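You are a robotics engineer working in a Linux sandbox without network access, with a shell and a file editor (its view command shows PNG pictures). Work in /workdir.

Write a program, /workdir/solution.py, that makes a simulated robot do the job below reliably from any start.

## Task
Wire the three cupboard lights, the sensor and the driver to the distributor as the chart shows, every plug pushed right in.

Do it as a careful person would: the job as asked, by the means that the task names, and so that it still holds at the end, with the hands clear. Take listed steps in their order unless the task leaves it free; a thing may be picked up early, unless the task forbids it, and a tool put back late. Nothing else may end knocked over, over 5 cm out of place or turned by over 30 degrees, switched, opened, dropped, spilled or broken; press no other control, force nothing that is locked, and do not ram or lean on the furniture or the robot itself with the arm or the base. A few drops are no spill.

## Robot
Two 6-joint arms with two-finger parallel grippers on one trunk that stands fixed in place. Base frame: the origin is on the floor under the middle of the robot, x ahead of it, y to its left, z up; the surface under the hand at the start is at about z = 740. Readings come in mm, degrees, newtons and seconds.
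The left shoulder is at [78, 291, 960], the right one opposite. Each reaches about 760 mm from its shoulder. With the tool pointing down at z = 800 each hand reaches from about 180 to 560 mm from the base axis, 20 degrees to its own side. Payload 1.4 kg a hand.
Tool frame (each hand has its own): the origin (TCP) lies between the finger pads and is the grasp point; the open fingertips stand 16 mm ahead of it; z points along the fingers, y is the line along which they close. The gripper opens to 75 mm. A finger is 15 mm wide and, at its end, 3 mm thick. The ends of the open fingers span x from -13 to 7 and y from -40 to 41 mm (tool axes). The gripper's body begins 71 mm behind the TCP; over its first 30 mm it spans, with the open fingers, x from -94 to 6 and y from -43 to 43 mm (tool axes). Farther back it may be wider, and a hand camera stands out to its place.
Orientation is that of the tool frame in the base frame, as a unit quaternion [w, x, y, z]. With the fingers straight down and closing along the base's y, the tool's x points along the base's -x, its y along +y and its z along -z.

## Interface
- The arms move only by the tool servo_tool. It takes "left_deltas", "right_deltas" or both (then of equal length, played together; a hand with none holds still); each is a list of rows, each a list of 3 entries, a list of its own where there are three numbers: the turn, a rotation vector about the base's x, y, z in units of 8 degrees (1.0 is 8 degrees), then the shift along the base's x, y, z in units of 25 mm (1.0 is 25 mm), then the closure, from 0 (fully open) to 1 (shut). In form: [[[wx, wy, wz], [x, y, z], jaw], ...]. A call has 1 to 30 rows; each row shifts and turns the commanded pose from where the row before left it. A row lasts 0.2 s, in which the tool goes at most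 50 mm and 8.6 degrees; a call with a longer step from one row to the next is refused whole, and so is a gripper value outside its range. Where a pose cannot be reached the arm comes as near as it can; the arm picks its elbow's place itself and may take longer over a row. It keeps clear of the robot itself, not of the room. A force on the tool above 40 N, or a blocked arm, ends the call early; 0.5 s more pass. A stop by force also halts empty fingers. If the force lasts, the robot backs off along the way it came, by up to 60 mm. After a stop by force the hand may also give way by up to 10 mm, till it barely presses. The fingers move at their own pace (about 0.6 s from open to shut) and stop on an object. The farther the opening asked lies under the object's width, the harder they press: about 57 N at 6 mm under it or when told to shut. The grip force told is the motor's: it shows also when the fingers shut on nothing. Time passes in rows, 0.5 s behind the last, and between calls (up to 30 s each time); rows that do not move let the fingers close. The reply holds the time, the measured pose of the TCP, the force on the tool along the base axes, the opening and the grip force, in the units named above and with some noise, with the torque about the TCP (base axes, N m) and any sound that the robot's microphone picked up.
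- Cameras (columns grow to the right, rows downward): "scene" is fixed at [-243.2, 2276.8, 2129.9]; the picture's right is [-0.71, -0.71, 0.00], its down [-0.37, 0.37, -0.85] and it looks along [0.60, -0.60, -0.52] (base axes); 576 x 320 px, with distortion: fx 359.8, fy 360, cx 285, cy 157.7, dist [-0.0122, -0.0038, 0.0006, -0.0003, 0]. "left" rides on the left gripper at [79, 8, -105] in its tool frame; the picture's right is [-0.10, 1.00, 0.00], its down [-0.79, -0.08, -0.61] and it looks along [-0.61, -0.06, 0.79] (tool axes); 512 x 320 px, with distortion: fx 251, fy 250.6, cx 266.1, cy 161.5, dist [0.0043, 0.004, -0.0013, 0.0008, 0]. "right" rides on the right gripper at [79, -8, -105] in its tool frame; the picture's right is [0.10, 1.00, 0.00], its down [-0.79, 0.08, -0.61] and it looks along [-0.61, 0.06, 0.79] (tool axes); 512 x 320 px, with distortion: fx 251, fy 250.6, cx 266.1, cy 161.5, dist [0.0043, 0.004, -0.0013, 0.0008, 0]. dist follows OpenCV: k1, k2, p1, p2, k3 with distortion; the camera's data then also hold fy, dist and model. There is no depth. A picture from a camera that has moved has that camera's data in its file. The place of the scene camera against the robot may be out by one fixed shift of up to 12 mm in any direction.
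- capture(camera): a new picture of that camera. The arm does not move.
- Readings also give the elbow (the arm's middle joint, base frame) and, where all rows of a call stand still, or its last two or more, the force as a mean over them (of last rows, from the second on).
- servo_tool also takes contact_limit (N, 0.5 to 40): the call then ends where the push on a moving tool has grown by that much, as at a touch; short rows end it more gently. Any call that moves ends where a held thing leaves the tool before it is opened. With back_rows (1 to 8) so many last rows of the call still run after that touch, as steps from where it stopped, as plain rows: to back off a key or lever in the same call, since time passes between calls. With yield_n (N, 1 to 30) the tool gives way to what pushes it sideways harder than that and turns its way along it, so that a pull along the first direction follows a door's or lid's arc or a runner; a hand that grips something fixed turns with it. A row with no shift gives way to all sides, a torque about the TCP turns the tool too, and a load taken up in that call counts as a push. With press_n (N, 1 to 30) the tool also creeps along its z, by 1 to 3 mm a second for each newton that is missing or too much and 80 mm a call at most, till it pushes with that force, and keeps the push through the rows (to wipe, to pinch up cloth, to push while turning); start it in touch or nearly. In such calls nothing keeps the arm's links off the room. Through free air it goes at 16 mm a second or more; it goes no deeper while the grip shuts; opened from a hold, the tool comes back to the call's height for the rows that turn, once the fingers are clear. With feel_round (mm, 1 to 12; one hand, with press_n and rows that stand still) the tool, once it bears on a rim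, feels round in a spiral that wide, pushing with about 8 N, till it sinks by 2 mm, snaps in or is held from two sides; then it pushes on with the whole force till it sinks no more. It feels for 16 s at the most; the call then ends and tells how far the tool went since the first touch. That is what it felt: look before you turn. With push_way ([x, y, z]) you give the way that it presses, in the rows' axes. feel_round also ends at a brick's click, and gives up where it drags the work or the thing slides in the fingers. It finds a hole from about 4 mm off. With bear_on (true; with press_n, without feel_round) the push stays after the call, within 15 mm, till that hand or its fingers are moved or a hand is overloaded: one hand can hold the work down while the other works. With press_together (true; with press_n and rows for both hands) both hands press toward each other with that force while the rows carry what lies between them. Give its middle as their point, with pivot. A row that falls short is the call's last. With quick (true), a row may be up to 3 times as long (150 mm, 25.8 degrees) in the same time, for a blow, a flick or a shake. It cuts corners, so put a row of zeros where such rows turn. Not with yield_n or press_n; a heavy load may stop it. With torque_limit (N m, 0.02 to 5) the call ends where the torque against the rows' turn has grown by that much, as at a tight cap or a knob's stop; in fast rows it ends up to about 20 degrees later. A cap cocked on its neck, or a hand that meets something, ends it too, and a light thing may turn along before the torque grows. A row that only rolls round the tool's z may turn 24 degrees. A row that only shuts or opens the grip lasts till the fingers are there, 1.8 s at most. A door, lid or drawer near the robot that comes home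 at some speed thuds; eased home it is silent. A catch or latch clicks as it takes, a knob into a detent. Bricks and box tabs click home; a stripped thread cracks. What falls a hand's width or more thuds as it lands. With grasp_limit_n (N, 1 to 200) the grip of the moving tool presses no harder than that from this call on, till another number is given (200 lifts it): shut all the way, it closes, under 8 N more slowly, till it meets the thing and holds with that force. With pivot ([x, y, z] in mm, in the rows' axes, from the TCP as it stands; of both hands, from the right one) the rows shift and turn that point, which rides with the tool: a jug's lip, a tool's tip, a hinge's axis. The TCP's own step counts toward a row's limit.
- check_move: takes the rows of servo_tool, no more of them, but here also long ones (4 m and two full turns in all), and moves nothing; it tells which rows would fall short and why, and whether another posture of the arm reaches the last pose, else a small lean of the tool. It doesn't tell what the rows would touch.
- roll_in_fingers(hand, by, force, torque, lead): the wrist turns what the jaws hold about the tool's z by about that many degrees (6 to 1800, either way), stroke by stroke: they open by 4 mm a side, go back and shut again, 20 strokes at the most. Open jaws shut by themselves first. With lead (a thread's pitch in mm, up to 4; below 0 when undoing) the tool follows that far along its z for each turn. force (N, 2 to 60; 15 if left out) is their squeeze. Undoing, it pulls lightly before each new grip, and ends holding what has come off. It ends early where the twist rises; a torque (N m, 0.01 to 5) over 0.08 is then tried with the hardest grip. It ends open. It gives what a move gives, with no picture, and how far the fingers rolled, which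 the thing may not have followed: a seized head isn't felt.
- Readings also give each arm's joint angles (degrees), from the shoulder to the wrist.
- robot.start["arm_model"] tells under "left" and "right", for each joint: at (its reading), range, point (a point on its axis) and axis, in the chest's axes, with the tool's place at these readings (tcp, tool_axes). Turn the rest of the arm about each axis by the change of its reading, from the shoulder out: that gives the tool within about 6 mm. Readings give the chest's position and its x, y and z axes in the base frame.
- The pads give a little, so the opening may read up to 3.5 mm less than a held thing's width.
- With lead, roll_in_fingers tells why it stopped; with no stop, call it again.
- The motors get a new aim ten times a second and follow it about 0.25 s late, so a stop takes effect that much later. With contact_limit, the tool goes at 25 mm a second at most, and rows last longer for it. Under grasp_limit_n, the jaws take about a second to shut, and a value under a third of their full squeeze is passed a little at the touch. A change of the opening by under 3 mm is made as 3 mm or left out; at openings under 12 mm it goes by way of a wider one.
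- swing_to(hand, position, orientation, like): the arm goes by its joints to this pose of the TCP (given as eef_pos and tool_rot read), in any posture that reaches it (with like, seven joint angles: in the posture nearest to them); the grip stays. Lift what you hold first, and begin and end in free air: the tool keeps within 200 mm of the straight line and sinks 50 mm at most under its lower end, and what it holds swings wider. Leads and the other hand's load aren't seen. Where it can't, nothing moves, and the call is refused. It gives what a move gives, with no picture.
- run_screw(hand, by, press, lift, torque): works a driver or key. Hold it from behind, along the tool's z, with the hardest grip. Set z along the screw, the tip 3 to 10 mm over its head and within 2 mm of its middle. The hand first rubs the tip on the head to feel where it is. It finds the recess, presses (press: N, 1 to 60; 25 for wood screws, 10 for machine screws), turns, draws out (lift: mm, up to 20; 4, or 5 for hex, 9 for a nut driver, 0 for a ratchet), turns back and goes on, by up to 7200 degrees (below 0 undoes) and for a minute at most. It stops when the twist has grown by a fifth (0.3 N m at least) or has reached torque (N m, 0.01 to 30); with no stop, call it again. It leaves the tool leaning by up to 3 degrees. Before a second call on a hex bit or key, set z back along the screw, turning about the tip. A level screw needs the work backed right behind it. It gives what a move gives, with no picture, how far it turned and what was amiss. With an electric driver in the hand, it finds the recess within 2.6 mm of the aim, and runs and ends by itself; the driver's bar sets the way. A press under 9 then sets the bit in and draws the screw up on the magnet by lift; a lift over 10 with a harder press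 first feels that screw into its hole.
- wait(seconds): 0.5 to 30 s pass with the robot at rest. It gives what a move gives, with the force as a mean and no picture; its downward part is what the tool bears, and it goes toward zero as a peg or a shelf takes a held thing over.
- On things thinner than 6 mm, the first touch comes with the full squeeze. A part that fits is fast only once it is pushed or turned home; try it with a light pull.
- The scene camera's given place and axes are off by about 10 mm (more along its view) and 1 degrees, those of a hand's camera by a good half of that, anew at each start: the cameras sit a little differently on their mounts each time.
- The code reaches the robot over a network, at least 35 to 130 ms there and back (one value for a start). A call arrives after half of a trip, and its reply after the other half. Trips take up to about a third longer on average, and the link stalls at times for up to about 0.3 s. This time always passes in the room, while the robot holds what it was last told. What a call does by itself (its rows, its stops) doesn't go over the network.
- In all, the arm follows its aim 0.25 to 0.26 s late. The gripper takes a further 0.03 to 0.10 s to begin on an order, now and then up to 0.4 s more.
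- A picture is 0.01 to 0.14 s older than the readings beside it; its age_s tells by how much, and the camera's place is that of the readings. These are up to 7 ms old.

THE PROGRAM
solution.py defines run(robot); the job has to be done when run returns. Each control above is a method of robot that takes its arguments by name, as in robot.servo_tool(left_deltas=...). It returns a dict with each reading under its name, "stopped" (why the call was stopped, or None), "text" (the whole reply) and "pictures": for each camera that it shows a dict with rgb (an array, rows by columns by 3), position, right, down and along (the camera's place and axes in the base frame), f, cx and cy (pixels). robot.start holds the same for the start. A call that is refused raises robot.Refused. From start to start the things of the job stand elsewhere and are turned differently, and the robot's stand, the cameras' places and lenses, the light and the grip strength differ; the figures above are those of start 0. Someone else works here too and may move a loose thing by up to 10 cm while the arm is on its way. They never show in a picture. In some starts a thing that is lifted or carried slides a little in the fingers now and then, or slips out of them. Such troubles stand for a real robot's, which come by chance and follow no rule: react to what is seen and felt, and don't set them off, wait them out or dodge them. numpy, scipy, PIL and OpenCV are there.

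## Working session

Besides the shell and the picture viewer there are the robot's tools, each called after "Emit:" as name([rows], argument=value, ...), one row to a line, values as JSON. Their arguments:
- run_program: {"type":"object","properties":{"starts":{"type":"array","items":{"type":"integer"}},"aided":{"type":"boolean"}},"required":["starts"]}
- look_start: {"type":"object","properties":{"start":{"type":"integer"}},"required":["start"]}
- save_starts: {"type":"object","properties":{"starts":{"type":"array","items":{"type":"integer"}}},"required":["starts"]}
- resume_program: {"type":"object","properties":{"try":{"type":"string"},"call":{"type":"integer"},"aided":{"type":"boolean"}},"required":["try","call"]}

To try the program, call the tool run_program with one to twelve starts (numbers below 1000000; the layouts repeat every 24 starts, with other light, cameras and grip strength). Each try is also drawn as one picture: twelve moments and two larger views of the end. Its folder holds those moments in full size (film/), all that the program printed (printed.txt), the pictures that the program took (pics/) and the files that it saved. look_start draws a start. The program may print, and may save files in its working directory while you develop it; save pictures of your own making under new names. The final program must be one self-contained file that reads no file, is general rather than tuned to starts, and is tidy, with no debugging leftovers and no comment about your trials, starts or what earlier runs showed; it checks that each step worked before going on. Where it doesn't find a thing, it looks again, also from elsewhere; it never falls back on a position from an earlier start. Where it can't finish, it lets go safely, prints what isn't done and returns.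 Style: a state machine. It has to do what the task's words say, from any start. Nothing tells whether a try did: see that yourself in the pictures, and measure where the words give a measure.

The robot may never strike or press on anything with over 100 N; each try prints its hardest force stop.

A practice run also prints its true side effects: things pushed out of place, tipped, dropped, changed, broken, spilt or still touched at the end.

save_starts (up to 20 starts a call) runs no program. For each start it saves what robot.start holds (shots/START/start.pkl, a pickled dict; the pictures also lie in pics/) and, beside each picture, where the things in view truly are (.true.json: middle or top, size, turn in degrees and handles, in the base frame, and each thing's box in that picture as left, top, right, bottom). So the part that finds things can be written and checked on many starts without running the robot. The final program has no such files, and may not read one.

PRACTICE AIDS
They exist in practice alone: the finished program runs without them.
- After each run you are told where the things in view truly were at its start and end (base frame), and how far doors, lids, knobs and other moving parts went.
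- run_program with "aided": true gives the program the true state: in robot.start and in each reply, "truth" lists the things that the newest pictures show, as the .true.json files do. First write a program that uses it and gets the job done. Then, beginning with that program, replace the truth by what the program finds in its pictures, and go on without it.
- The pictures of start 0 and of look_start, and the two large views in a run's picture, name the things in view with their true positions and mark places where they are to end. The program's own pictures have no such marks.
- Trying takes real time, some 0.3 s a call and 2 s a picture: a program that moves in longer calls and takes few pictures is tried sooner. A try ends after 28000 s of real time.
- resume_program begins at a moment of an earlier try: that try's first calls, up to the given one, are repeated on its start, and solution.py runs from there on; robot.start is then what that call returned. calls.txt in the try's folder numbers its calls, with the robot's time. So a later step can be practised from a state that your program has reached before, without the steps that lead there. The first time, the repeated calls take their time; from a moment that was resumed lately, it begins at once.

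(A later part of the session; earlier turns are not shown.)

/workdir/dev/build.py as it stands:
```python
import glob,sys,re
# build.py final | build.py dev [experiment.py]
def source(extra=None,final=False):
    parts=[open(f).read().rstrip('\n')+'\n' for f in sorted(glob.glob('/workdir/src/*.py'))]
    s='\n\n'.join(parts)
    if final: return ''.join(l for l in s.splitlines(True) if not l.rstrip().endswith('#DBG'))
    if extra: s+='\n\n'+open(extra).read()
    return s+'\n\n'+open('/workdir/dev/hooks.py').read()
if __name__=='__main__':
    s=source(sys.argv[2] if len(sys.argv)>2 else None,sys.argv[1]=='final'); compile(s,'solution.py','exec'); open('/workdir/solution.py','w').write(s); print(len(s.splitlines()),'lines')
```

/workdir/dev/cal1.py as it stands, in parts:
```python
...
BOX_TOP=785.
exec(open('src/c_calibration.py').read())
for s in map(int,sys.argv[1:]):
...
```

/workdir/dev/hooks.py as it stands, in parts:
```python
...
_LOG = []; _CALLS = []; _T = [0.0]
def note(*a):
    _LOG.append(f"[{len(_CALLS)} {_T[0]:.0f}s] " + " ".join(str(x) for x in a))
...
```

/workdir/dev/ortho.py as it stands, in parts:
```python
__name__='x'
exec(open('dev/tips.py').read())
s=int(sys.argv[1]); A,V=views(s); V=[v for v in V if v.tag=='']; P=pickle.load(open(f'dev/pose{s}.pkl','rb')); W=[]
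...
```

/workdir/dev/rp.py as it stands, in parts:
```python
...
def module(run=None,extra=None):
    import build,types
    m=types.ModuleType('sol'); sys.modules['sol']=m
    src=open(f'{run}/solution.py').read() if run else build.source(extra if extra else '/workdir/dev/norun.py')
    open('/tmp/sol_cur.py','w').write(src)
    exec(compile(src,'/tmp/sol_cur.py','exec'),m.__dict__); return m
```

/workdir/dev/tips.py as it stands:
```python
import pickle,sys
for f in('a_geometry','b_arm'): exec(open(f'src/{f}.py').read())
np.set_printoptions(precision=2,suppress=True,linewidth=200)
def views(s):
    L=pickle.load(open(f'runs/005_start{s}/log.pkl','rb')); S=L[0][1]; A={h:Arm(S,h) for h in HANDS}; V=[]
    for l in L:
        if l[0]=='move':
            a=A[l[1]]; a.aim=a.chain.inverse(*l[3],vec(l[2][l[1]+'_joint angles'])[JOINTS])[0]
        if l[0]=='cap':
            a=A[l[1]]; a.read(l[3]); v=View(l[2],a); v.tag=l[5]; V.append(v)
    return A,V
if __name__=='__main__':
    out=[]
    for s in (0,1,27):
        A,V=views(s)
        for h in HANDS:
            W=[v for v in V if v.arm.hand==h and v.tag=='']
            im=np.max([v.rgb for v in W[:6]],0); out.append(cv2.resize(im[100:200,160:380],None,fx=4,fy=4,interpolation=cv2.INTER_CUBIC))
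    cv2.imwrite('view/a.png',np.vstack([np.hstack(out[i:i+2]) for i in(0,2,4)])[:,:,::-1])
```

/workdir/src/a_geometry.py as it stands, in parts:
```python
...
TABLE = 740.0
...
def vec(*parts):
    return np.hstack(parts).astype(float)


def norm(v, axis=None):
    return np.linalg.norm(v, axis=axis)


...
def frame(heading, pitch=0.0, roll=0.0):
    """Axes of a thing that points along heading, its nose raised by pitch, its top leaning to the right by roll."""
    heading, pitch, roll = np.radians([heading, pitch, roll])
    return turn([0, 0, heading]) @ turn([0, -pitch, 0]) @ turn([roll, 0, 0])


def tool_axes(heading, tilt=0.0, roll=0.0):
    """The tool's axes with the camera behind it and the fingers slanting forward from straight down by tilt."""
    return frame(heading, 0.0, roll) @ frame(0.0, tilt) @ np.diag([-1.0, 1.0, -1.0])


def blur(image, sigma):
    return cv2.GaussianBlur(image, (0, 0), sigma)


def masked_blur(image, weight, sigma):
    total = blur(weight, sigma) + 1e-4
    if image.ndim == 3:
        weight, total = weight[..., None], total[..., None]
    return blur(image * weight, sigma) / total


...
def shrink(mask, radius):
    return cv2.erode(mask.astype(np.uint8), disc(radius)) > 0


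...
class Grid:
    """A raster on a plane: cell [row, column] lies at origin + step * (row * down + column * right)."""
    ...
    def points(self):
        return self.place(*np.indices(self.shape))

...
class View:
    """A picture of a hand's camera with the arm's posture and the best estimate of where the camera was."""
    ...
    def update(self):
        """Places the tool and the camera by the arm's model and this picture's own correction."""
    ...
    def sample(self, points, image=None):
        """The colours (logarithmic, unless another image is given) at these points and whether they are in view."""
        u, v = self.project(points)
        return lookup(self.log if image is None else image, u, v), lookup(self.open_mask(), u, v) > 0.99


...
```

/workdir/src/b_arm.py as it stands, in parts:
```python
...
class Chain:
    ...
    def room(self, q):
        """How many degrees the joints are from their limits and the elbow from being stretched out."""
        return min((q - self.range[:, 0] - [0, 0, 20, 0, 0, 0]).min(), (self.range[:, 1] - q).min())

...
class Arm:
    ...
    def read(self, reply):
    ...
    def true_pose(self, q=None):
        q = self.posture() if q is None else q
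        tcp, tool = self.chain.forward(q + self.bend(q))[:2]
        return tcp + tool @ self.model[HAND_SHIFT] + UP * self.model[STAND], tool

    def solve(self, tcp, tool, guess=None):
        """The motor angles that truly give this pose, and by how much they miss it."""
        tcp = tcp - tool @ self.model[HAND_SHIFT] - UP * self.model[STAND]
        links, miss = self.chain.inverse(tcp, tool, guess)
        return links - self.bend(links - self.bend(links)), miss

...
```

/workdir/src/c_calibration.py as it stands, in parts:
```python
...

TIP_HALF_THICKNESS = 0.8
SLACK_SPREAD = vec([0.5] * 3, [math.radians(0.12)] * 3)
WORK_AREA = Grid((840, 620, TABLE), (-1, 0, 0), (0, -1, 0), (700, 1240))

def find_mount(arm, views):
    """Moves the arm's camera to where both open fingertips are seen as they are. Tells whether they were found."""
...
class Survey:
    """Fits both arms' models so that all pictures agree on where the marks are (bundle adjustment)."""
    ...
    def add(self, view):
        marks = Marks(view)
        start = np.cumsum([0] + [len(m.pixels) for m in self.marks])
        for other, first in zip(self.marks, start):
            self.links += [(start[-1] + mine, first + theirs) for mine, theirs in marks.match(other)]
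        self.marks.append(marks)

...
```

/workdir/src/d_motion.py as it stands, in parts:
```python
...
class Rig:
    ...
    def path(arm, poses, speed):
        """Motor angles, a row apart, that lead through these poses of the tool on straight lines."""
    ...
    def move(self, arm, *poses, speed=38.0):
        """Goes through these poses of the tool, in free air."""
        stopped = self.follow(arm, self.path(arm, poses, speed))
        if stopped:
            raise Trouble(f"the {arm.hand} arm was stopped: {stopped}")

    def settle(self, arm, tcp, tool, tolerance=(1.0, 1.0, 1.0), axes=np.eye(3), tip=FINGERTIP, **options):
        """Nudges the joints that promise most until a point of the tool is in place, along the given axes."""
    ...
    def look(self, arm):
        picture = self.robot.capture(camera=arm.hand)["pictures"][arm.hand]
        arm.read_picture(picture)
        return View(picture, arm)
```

View /workdir/view/a.png

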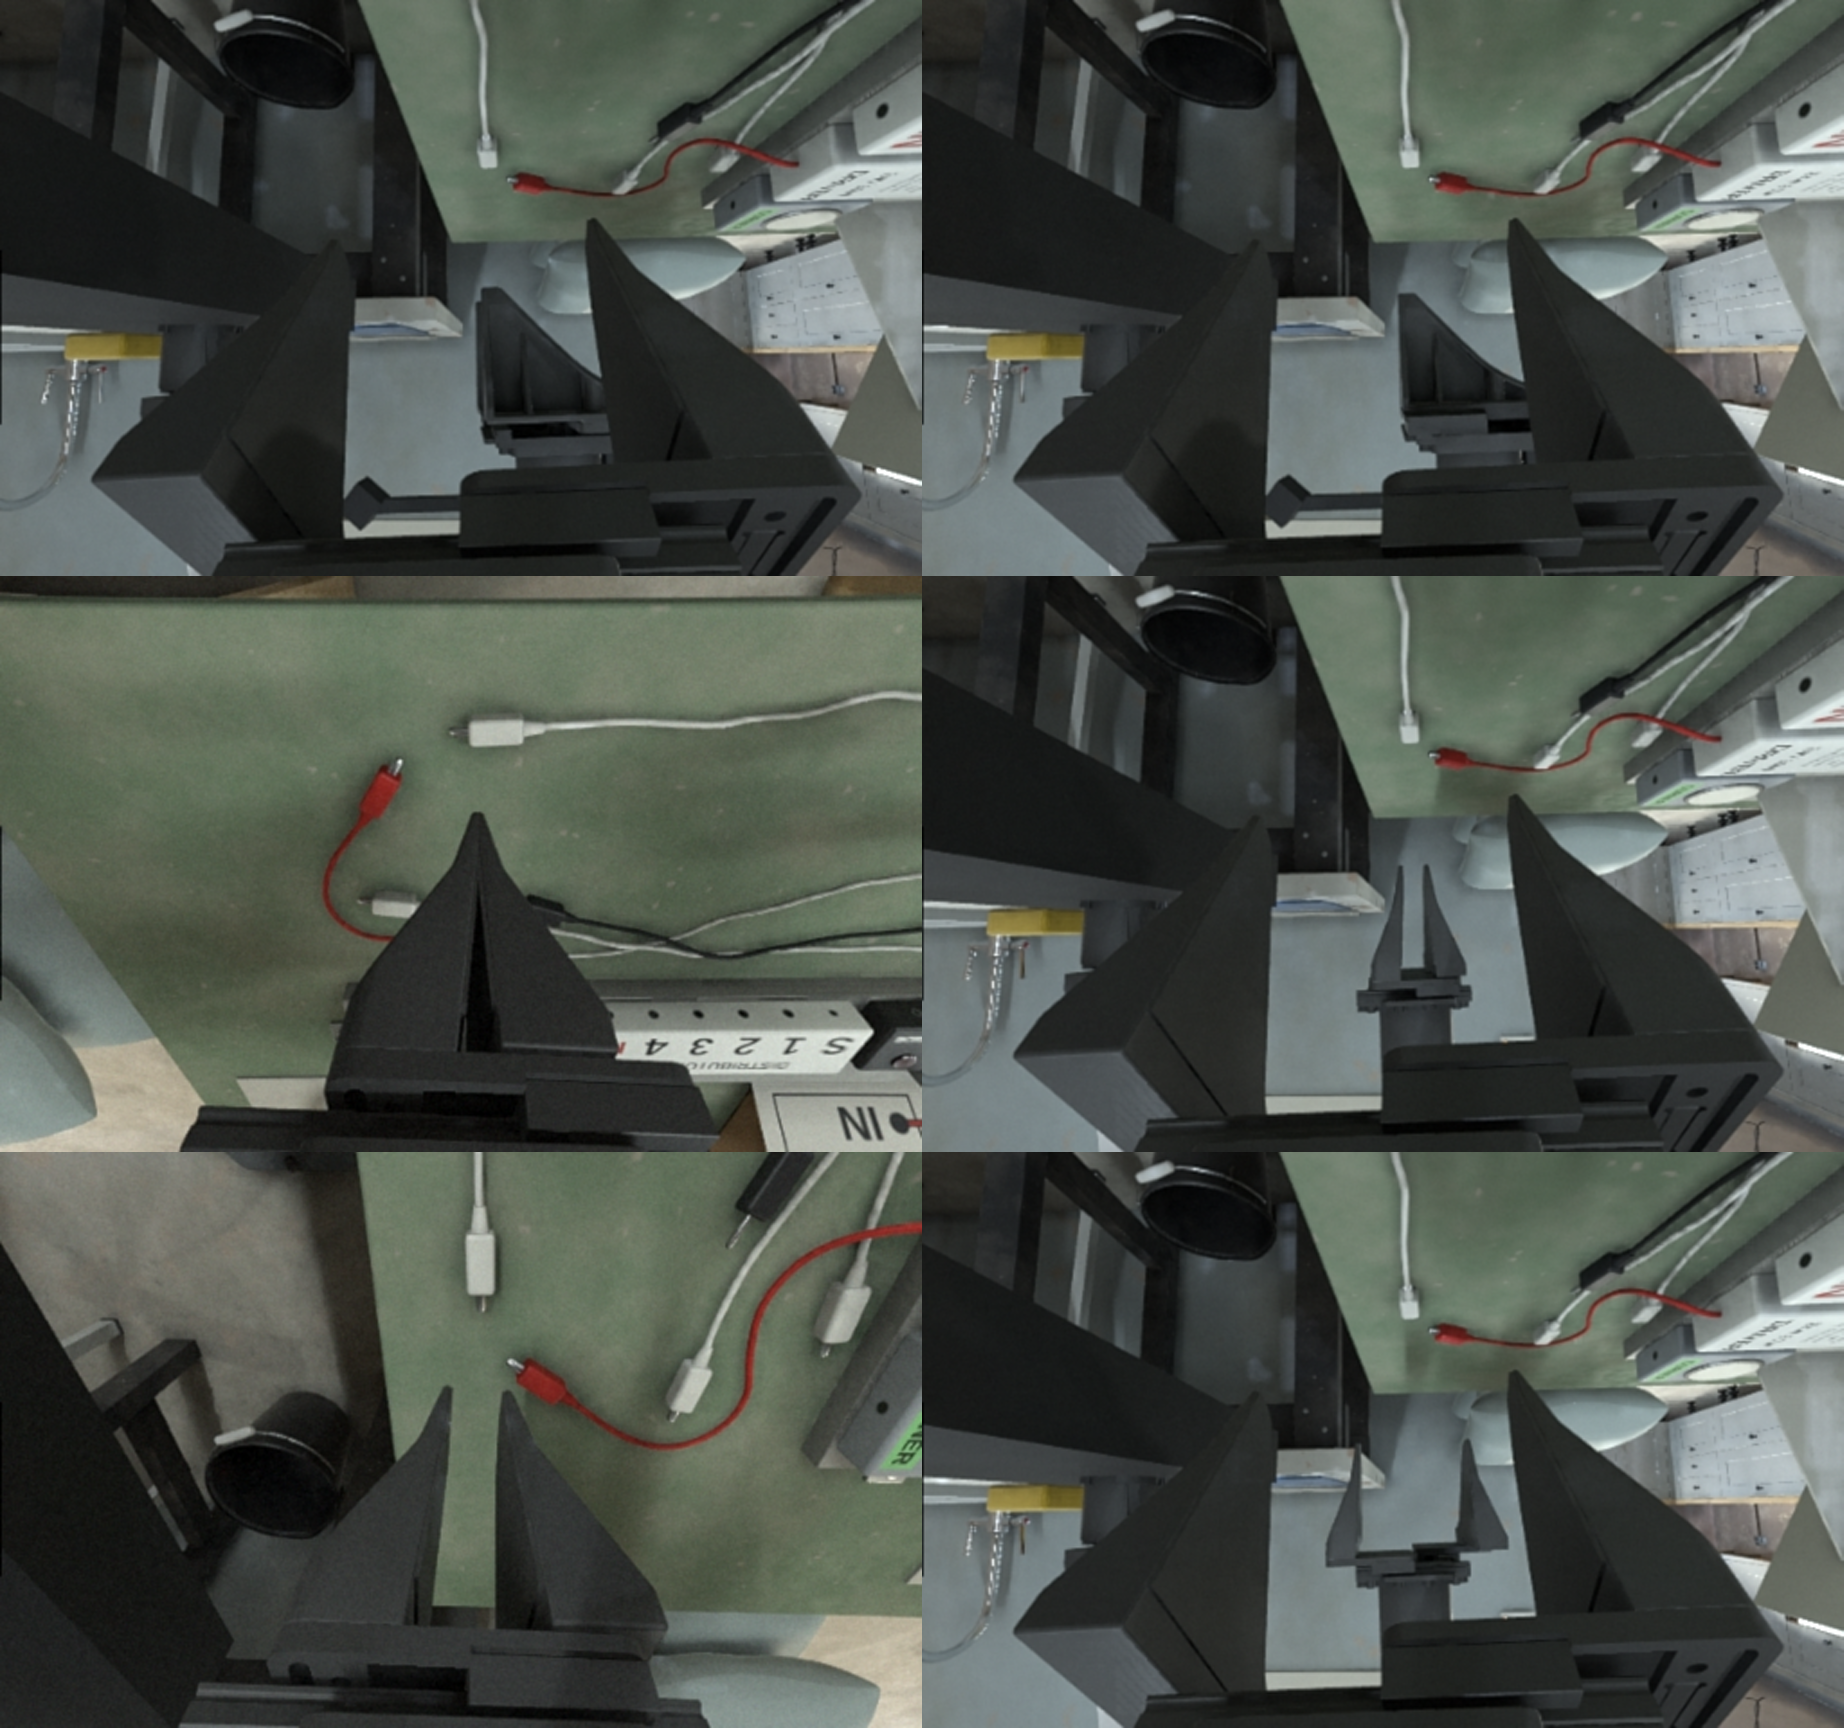

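```bash
cd /workdir && python3 - <<'E'
p='src/c_calibration.py'; s=open(p).read()
s=s.replace("TIP_HALF_THICKNESS = 0.8\n","TIP_HALF_THICKNESS = 0.8\nBOX_TOP = TABLE + 44.0\n")
open(p,'w').write(s)
E
cat > src/e_board.py <<'E'
# ----------------------------------------------------------------------------------------------------------------
# The board. Its frame: ahead of the boxes' faces, to the left of the distributor's middle, and height
# ----------------------------------------------------------------------------------------------------------------

SOCKET_HEIGHT, PLATE_TOP = TABLE + 31.0, TABLE + 18.0
PLATE = (-4.0, -276.0, 344.0)  # front, right end, left end
LAMPS = (298.0, 214.0, -222.0)
SENSOR, DRIVER = 140.0, -145.0
TERMINALS = {"S": 80.0, "1": 48.0, "2": 16.0, "3": -16.0, "4": -48.0, "IN": -80.0}
# Each box as (middle, width, depth, brightness).
BOXES = [(left, 68, 80, 0.55) for left in LAMPS] + [(SENSOR, 50, 50, -0.4), (0, 200, 56, 1.0), (DRIVER, 60, 110, 1.0)]
BACK_WALL = 112.0  # the chart and other tall things stand behind this


def mosaic(views, points, image_of=lambda view: view.log, sharpness=4.0, least=0.0):
    """What the views show at these points, the near and steep ones counting most, and how well each point is seen."""
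    total, weights, best = 0.0, 1e-12, 0.0
    for view in views:
        values, seen = view.sample(points, image_of(view))
        offset = view.eye - points
        quality = seen * np.maximum(200.0 * offset[..., 2] / (offset ** 2).sum(-1), 0.0)
        weight = (quality > least) * quality ** sharpness
        total, weights, best = total + values * weight[..., None], weights + weight, np.maximum(best, quality)
    return (total / weights[..., None]).astype(np.float32), best


def colourfulness(log_rgb):
    return norm(log_rgb - log_rgb.mean(-1, keepdims=True), -1)


class Board:
    """Where the plate with the lamps, the sensor, the distributor and the driver lies."""

    def __init__(self, origin, heading):
        self.origin, self.heading = vec(origin[:2], 0.0), heading

    @property
    def axes(self):
        return frame(self.heading)

    def place(self, ahead, left, height=SOCKET_HEIGHT):
        return self.origin + np.stack(np.broadcast_arrays(ahead, left, height), -1) @ self.axes.T

    def local(self, points):
        return (points - self.origin) @ self.axes

    def plan(self, ahead, left, height, shape, step=1.0):
        """A level raster, seen from the robot, that starts at this far left corner."""
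        return Grid(self.place(ahead, left, height), -self.axes[:, 0], -self.axes[:, 1], shape, step)

    @staticmethod
    def pattern(step):
        """The tops of the boxes as (brightness, colourfulness), from 84 mm ahead and 340 mm left."""
        ahead, left = np.meshgrid(84 - np.arange(0, 88, step), 340 - np.arange(0, 604, step), indexing="ij")
        picture = np.zeros(ahead.shape + (2,), np.float32)
        picture[..., 0] = 0.3
        for middle, width, depth, brightness in BOXES:
            picture[(abs(left - middle) < width / 2) & (ahead > 0) & (ahead < depth), 0] = brightness
        for middle in LAMPS:
            picture[np.hypot(left - middle, ahead - 52) < 25, 0] = 1.1
            picture[(abs(left - middle) < 28) & (abs(ahead - 12.5) < 8.5), 1] = 0.8
        return picture

    @classmethod
    def find(cls, views):
        """The board where the pattern of its boxes fits best, and how well it fits (1 at the most)."""
        best = (-1.0, cls((450.0, 0.0), 0.0))
        for step, turns, depth, width in ((6.0, np.arange(-60, 61, 3.0), 400, 800), (2.0, np.arange(-3, 3.1, 0.5), 100, 360)):
            pattern, around = blur(cls.pattern(step), 0.7), best[1]
            for heading in around.heading + turns:
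                grid = cls(around.origin, heading).plan(depth + 20, width + 30, BOX_TOP,
                                                        (int(2 * depth / step) - 2, int(2 * width / step)), step)
                colour, quality = mosaic(views, grid.points())
                picture = np.dstack([colour.mean(2), 2.0 * np.minimum(colourfulness(colour), 0.4)])
                picture[quality == 0] = np.median(picture[quality > 0], 0) if quality.any() else 0.0
                fits = np.nan_to_num(cv2.matchTemplate(blur(picture, 0.7), pattern, cv2.TM_CCOEFF_NORMED))
                row, column = np.unravel_index(fits.argmax(), fits.shape)
                if fits.max() > best[0] or best[1] is around:
                    best = (fits.max(), cls(grid.place(row + 84 / step, column + 340 / step), heading))
        return best[1], best[0]

    def sight(self, view, left, reach):
        """Where the view shows the open socket that is expected here, as (left, height) on the faces, or None."""
        step, half = 0.5, int((reach + 7) / 0.5)
        offsets = step * np.arange(-half, half + 1)
        colour, seen = view.sample(self.place(0.0, left + offsets, SOCKET_HEIGHT + offsets[:, None]))
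        grey = colour.mean(2)
        distance = np.hypot(offsets, offsets[:, None])
        usable = shrink(seen, 7) & (distance <= reach)
        if not usable.any():
            return None
        weight = seen.astype(np.float32)
        depth = np.where(usable, masked_blur(grey, weight, 7.0) - masked_blur(grey, weight, 2.5), -1.0)
        row, column = np.unravel_index(depth.argmax(), depth.shape)
        around = np.hypot(offsets - offsets[column], offsets[:, None] - offsets[row])
        rim = grey[seen & (around > 4.5) & (around < 6.5)]
        contrast = np.median(rim) - grey[row, column]
        if contrast < 0.2 or np.percentile(rim, 90) - np.percentile(rim, 10) > 0.6 * contrast:
            return None
        mass = np.maximum(np.median(rim) - 0.4 * contrast - grey, 0.0) * (around < 5.0)
        if (mass[~shrink(seen, 1)] > 0).any():
            return None
        return np.array([left + (mass * offsets).sum() / mass.sum(),
                         SOCKET_HEIGHT + (mass * offsets[:, None]).sum() / mass.sum()])

    def sightings(self, view, sockets, reach):
        """(socket, where it is seen) for those of these sockets that the view shows near and square enough."""
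        eye = self.local(view.eye)
        near = [left for left in sockets if 0.55 * norm(eye - [0, left, SOCKET_HEIGHT]) < -eye[0] < 290]
        return [(left, seen) for left in near if (seen := self.sight(view, left, reach)) is not None]

    def refine(self, views, sockets):
        """Moves the board to where its sockets are seen. Returns how many sightings agree."""
        agree = 0
        for reach in (8.0, 5.0, 3.0):
            rows, errors = [], []
            for view in views:
                eye = self.local(view.eye)
                for left, seen in self.sightings(view, sockets, reach):
                    slope = (eye[1:] - seen) / -eye[0]
                    rows += [[slope[0], 1.0, -slope[0] * left, 0.0], [slope[1], 0.0, -slope[1] * left, 1.0]]
                    errors += list(seen - [left, SOCKET_HEIGHT])
            if len(errors) < 12:
                return 0
            rows, errors, weight = np.array(rows), np.array(errors), np.ones(len(errors))
            for _ in range(6):
                shift = np.linalg.solve(rows.T * weight @ rows + np.diag([0.01, 0.01, 500.0, 4.0]),
                                        rows.T * weight @ errors)
                weight = 1.0 / (1.0 + (errors - rows @ shift) ** 2)
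            self.origin, self.heading = self.place(shift[0], shift[1], 0.0), self.heading + math.degrees(shift[2])
            agree = int((weight > 0.4).sum() // 2)
            note("board", self.origin, round(self.heading, 2), shift, len(errors) // 2, agree, (1.48 * np.median(abs(errors - rows @ shift))).round(2))  #DBG
        return agree

    def clearance(self, points):
        """How far each point is from the table, the board and the things behind it."""
        ahead, left, height = np.moveaxis(self.local(points), -1, 0)
        beside = np.maximum(np.maximum(left - PLATE[2], PLATE[1] - left), 0.0)

        def outside(front, top):
            gaps = np.stack([front - ahead, height - top, np.where(beside > 0, beside, -np.inf)])
            return np.where(gaps.max(0) > 0, norm(np.maximum(gaps, 0.0), 0), gaps.max(0))

        return np.minimum.reduce([height - TABLE, BACK_WALL - ahead, outside(PLATE[0], PLATE_TOP),
                                  outside(0.0, BOX_TOP), outside(25.0, BOX_TOP + 6.0)])
E
cat > dev/exp5.py <<'E'
CRUISE = TABLE + 110.0
OVERVIEW = ((300, 330, 960, 0, -5), (330, 150, 980, 0, 10), (370, 220, 950, 0, 28), (380, 20, 950, -20, 22), (290, 60, 920, -30, 0))
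def run(robot):
    rig=Rig(robot); survey=Survey(rig.arms); parked=set(); V=[]
    def travel(arm,tcp,tool):
        at,rot=arm.true_pose(); poses=[]
        if at[2]<CRUISE-15: poses.append((vec(at[:2],CRUISE),rot))
        if tcp[2]<CRUISE-15: poses.append((vec(tcp[:2],CRUISE),tool))
        poses=[p for p in poses if arm.solve(*p)[1]<1]
        rig.move(arm,*poses,(tcp,tool))
    def visit(arm,tcp,tool,tag):
        q,miss=arm.solve(tcp,tool)
        if miss>0.5 or arm.chain.room(q)<3: note('unreachable',arm.hand,tag,tcp); return None
        for other in rig.arms:
            if other is not arm and other not in parked:
                travel(other,vec(230,430*other.side,1000),tool_axes(30*other.side)); parked.add(other)
        parked.discard(arm); travel(arm,tcp,tool); v=rig.look(arm); v.tag=tag; V.append(v); return v
    for arm in rig.arms:
        V.append(View(robot.start['pictures'][arm.hand],arm)); V[-1].tag='start'
    for arm in rig.arms:
        for x,y,z,h,t in OVERVIEW: visit(arm,vec(x,y*arm.side,z),tool_axes(h*arm.side,t),'over')
        note('mount',find_mount(arm,[v for v in V if v.arm is arm]))
    for v in V: v.update(); survey.add(v)
    note('fit',survey.fit())
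    board,fit=Board.find(V); note('board',board.origin,board.heading,fit)
    robot.D=D=dict(V=V,survey=survey,board=board,rig=rig); globals()['D']=D
    for arm in rig.arms[::-1]:
        arm.jaw=1.0; s=arm.side; mid=30
        for a,l,z,h,t,tag in [(-90,mid+s*u,830,0,30,'sock') for u in (260,130,0,-100)]+[(-130,mid+s*u,840,h,20,'turn') for u,h in ((330,s*80),(250,s*45),(120,-s*50),(0,-s*85))]:
            v=visit(arm,board.place(a,l,z),tool_axes(board.heading+h,t),tag)
            if v: survey.add(v)
        for a,l in [(-60,330),(-140,330),(-220,330),(-220,100),(-140,100),(-60,100)]:
            v=visit(arm,board.place(a,mid+s*l,850),tool_axes(board.heading,0),'lead')
            if v: survey.add(v)
        arm.jaw=0.0
        for a,l,z,h,t in [(-110,220,960,0,52),(-60,150,930,10,58)]:
            visit(arm,board.place(a,l,z),tool_axes(board.heading+h,t),'chart')
    note('fit',survey.fit())
    for v in V: v.update()
    note('agree',board.refine(V,[*LAMPS,*TERMINALS.values()]))
    for arm in rig.arms: note(arm.model)
    arm=rig.arms[0]
    for l in (200,100):
        tcp,tool=board.place(-50,l,790),tool_axes(board.heading,30)
        if visit(arm,tcp,tool,'near'): note('settled',rig.settle(arm,tcp,tool,(2,.7,.7),board.axes))
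    travel(arm,vec(230,430*arm.side,1000),tool_axes(30*arm.side))
E
python3 dev/build.py dev dev/exp5.py && python3 - <<'E'
import sys; sys.path.insert(0,'/workdir/dev')
from rp import *
import time
m=module()
exec(open('dev/tips.py').read().split("if __name__")[0].replace("for f in('a_geometry','b_arm'): exec(open(f'src/{f}.py').read())",""),m.__dict__)
for s in (0,1,27):
    A,V=m.views(s); V=[v for v in V if v.tag=='']
    for h in m.HANDS: m.find_mount(A[h],[v for v in V if v.arm.hand==h][:6])
    S=m.Survey(A.values()); W=[v for v in V if v.tcp[2]>940]
    for v in W: v.update(); S.add(v)
    print(len(W),S.fit()); t=time.time(); b,f=m.Board.find(W); print(b.origin,b.heading,f,time.time()-t)
    for v in V:
        if v not in W: v.update(); S.add(v)
    S.fit(); t=time.time(); print(b.refine(V,[*m.LAMPS,*m.TERMINALS.values()]),time.time()-t); print('\n'.join(m._LOG)); m._LOG.clear()
    R={}
    for v in V:
        for l,seen in b.sightings(v,[*m.LAMPS,*m.TERMINALS.values()],3): R.setdefault(l,[]).append(seen-[l,771])
    for l in sorted(R): print(l,len(R[l]),np.median(R[l],0),np.std(R[l],0))
E
```

```text
887 lines
17 [936, 555]
[468.  22.   0.] -1.0 0.78910387 2.827646017074585
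252 0.7736337184906006
[0 0s] board [467.34  21.11   0.  ] -0.75 [-0.65 -0.9   0.   -0.47] 264 253 0.18
[0 0s] board [467.34  21.11   0.  ] -0.74 [ 0.01 -0.    0.   -0.48] 263 252 0.18
[0 0s] board [467.34  21.11   0.  ] -0.74 [-0.   -0.   -0.   -0.48] 263 252 0.18
-222.0 26 [-1.37 -0.34] [0.19 0.24]
-80.0 33 [-0.03 -0.43] [0.19 0.11]
-48.0 28 [ 0.02 -0.47] [0.16 0.11]
-16.0 30 [ 0.1  -0.48] [0.17 0.13]
16.0 37 [ 0.16 -0.51] [0.16 0.13]
48.0 35 [ 0.22 -0.53] [0.16 0.13]
80.0 34 [ 0.3  -0.56] [0.21 0.11]
214.0 24 [-0.37 -0.46] [0.29 0.13]
298.0 16 [-0.35 -0.54] [0.2  0.16]
17 [1149, 643]
[476.    34.02   0.  ] 0.5 0.80178237 2.6883106231689453
279 0.7302250862121582
[0 0s] board [474.01  32.83   0.  ] 0.76 [-2.   -1.17  0.   -0.49] 276 276 0.27
[0 0s] board [474.01  32.83   0.  ] 0.76 [ 0.   -0.   -0.   -0.49] 279 279 0.28
[0 0s] board [474.01  32.83   0.  ] 0.76 [ 0.   -0.    0.   -0.49] 279 279 0.28
-222.0 26 [-0.64 -0.27] [0.22 0.17]
-80.0 32 [ 0.25 -0.42] [0.29 0.14]
-48.0 28 [ 0.18 -0.44] [0.28 0.1 ]
-16.0 35 [ 0.18 -0.44] [0.2  0.15]
16.0 37 [ 0.2  -0.49] [0.16 0.12]
48.0 38 [ 0.23 -0.55] [0.15 0.15]
80.0 35 [ 0.19 -0.56] [0.17 0.11]
214.0 29 [-0.86 -0.63] [0.15 0.19]
298.0 19 [-0.9  -0.82] [0.19 0.18]
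17 [967, 677]
[483.98  26.02   0.  ] -0.5 0.79967374 2.618576765060425
246 0.6896417140960693
[0 0s] board [485.12  26.02   0.  ] -0.06 [ 1.14  0.01  0.01 -0.26] 255 243 0.16
[0 0s] board [485.11  26.03   0.  ] -0.06 [-0.01  0.01 -0.   -0.26] 258 246 0.16
[0 0s] board [485.11  26.03   0.  ] -0.06 [ 0.   -0.    0.   -0.26] 258 246 0.16
-222.0 25 [-1.65 -0.2 ] [0.28 0.13]
-80.0 33 [-0.22 -0.27] [0.23 0.14]
-48.0 25 [-0.08 -0.22] [0.13 0.1 ]
-16.0 30 [-0.01 -0.26] [0.15 0.1 ]
16.0 34 [ 0.14 -0.26] [0.1  0.08]
48.0 38 [ 0.24 -0.29] [0.15 0.1 ]
80.0 34 [ 0.36 -0.29] [0.2  0.11]
214.0 23 [-0.2  -0.25] [0.15 0.1 ]
298.0 16 [ 0.04 -0.24] [0.19 0.14]
```

```bash
cd /workdir && sed -i 's/^LAMPS = .*/LAMPS = (297.0, 213.0, -223.0)/; s/^SENSOR, DRIVER = .*/SENSOR, DRIVER = 139.0, -144.0/; s/(left, 68, 80, 0.55)/(left, 70, 80, 0.55)/' src/e_board.py && python3 dev/build.py dev dev/exp5.py
```

```text
887 lines
```

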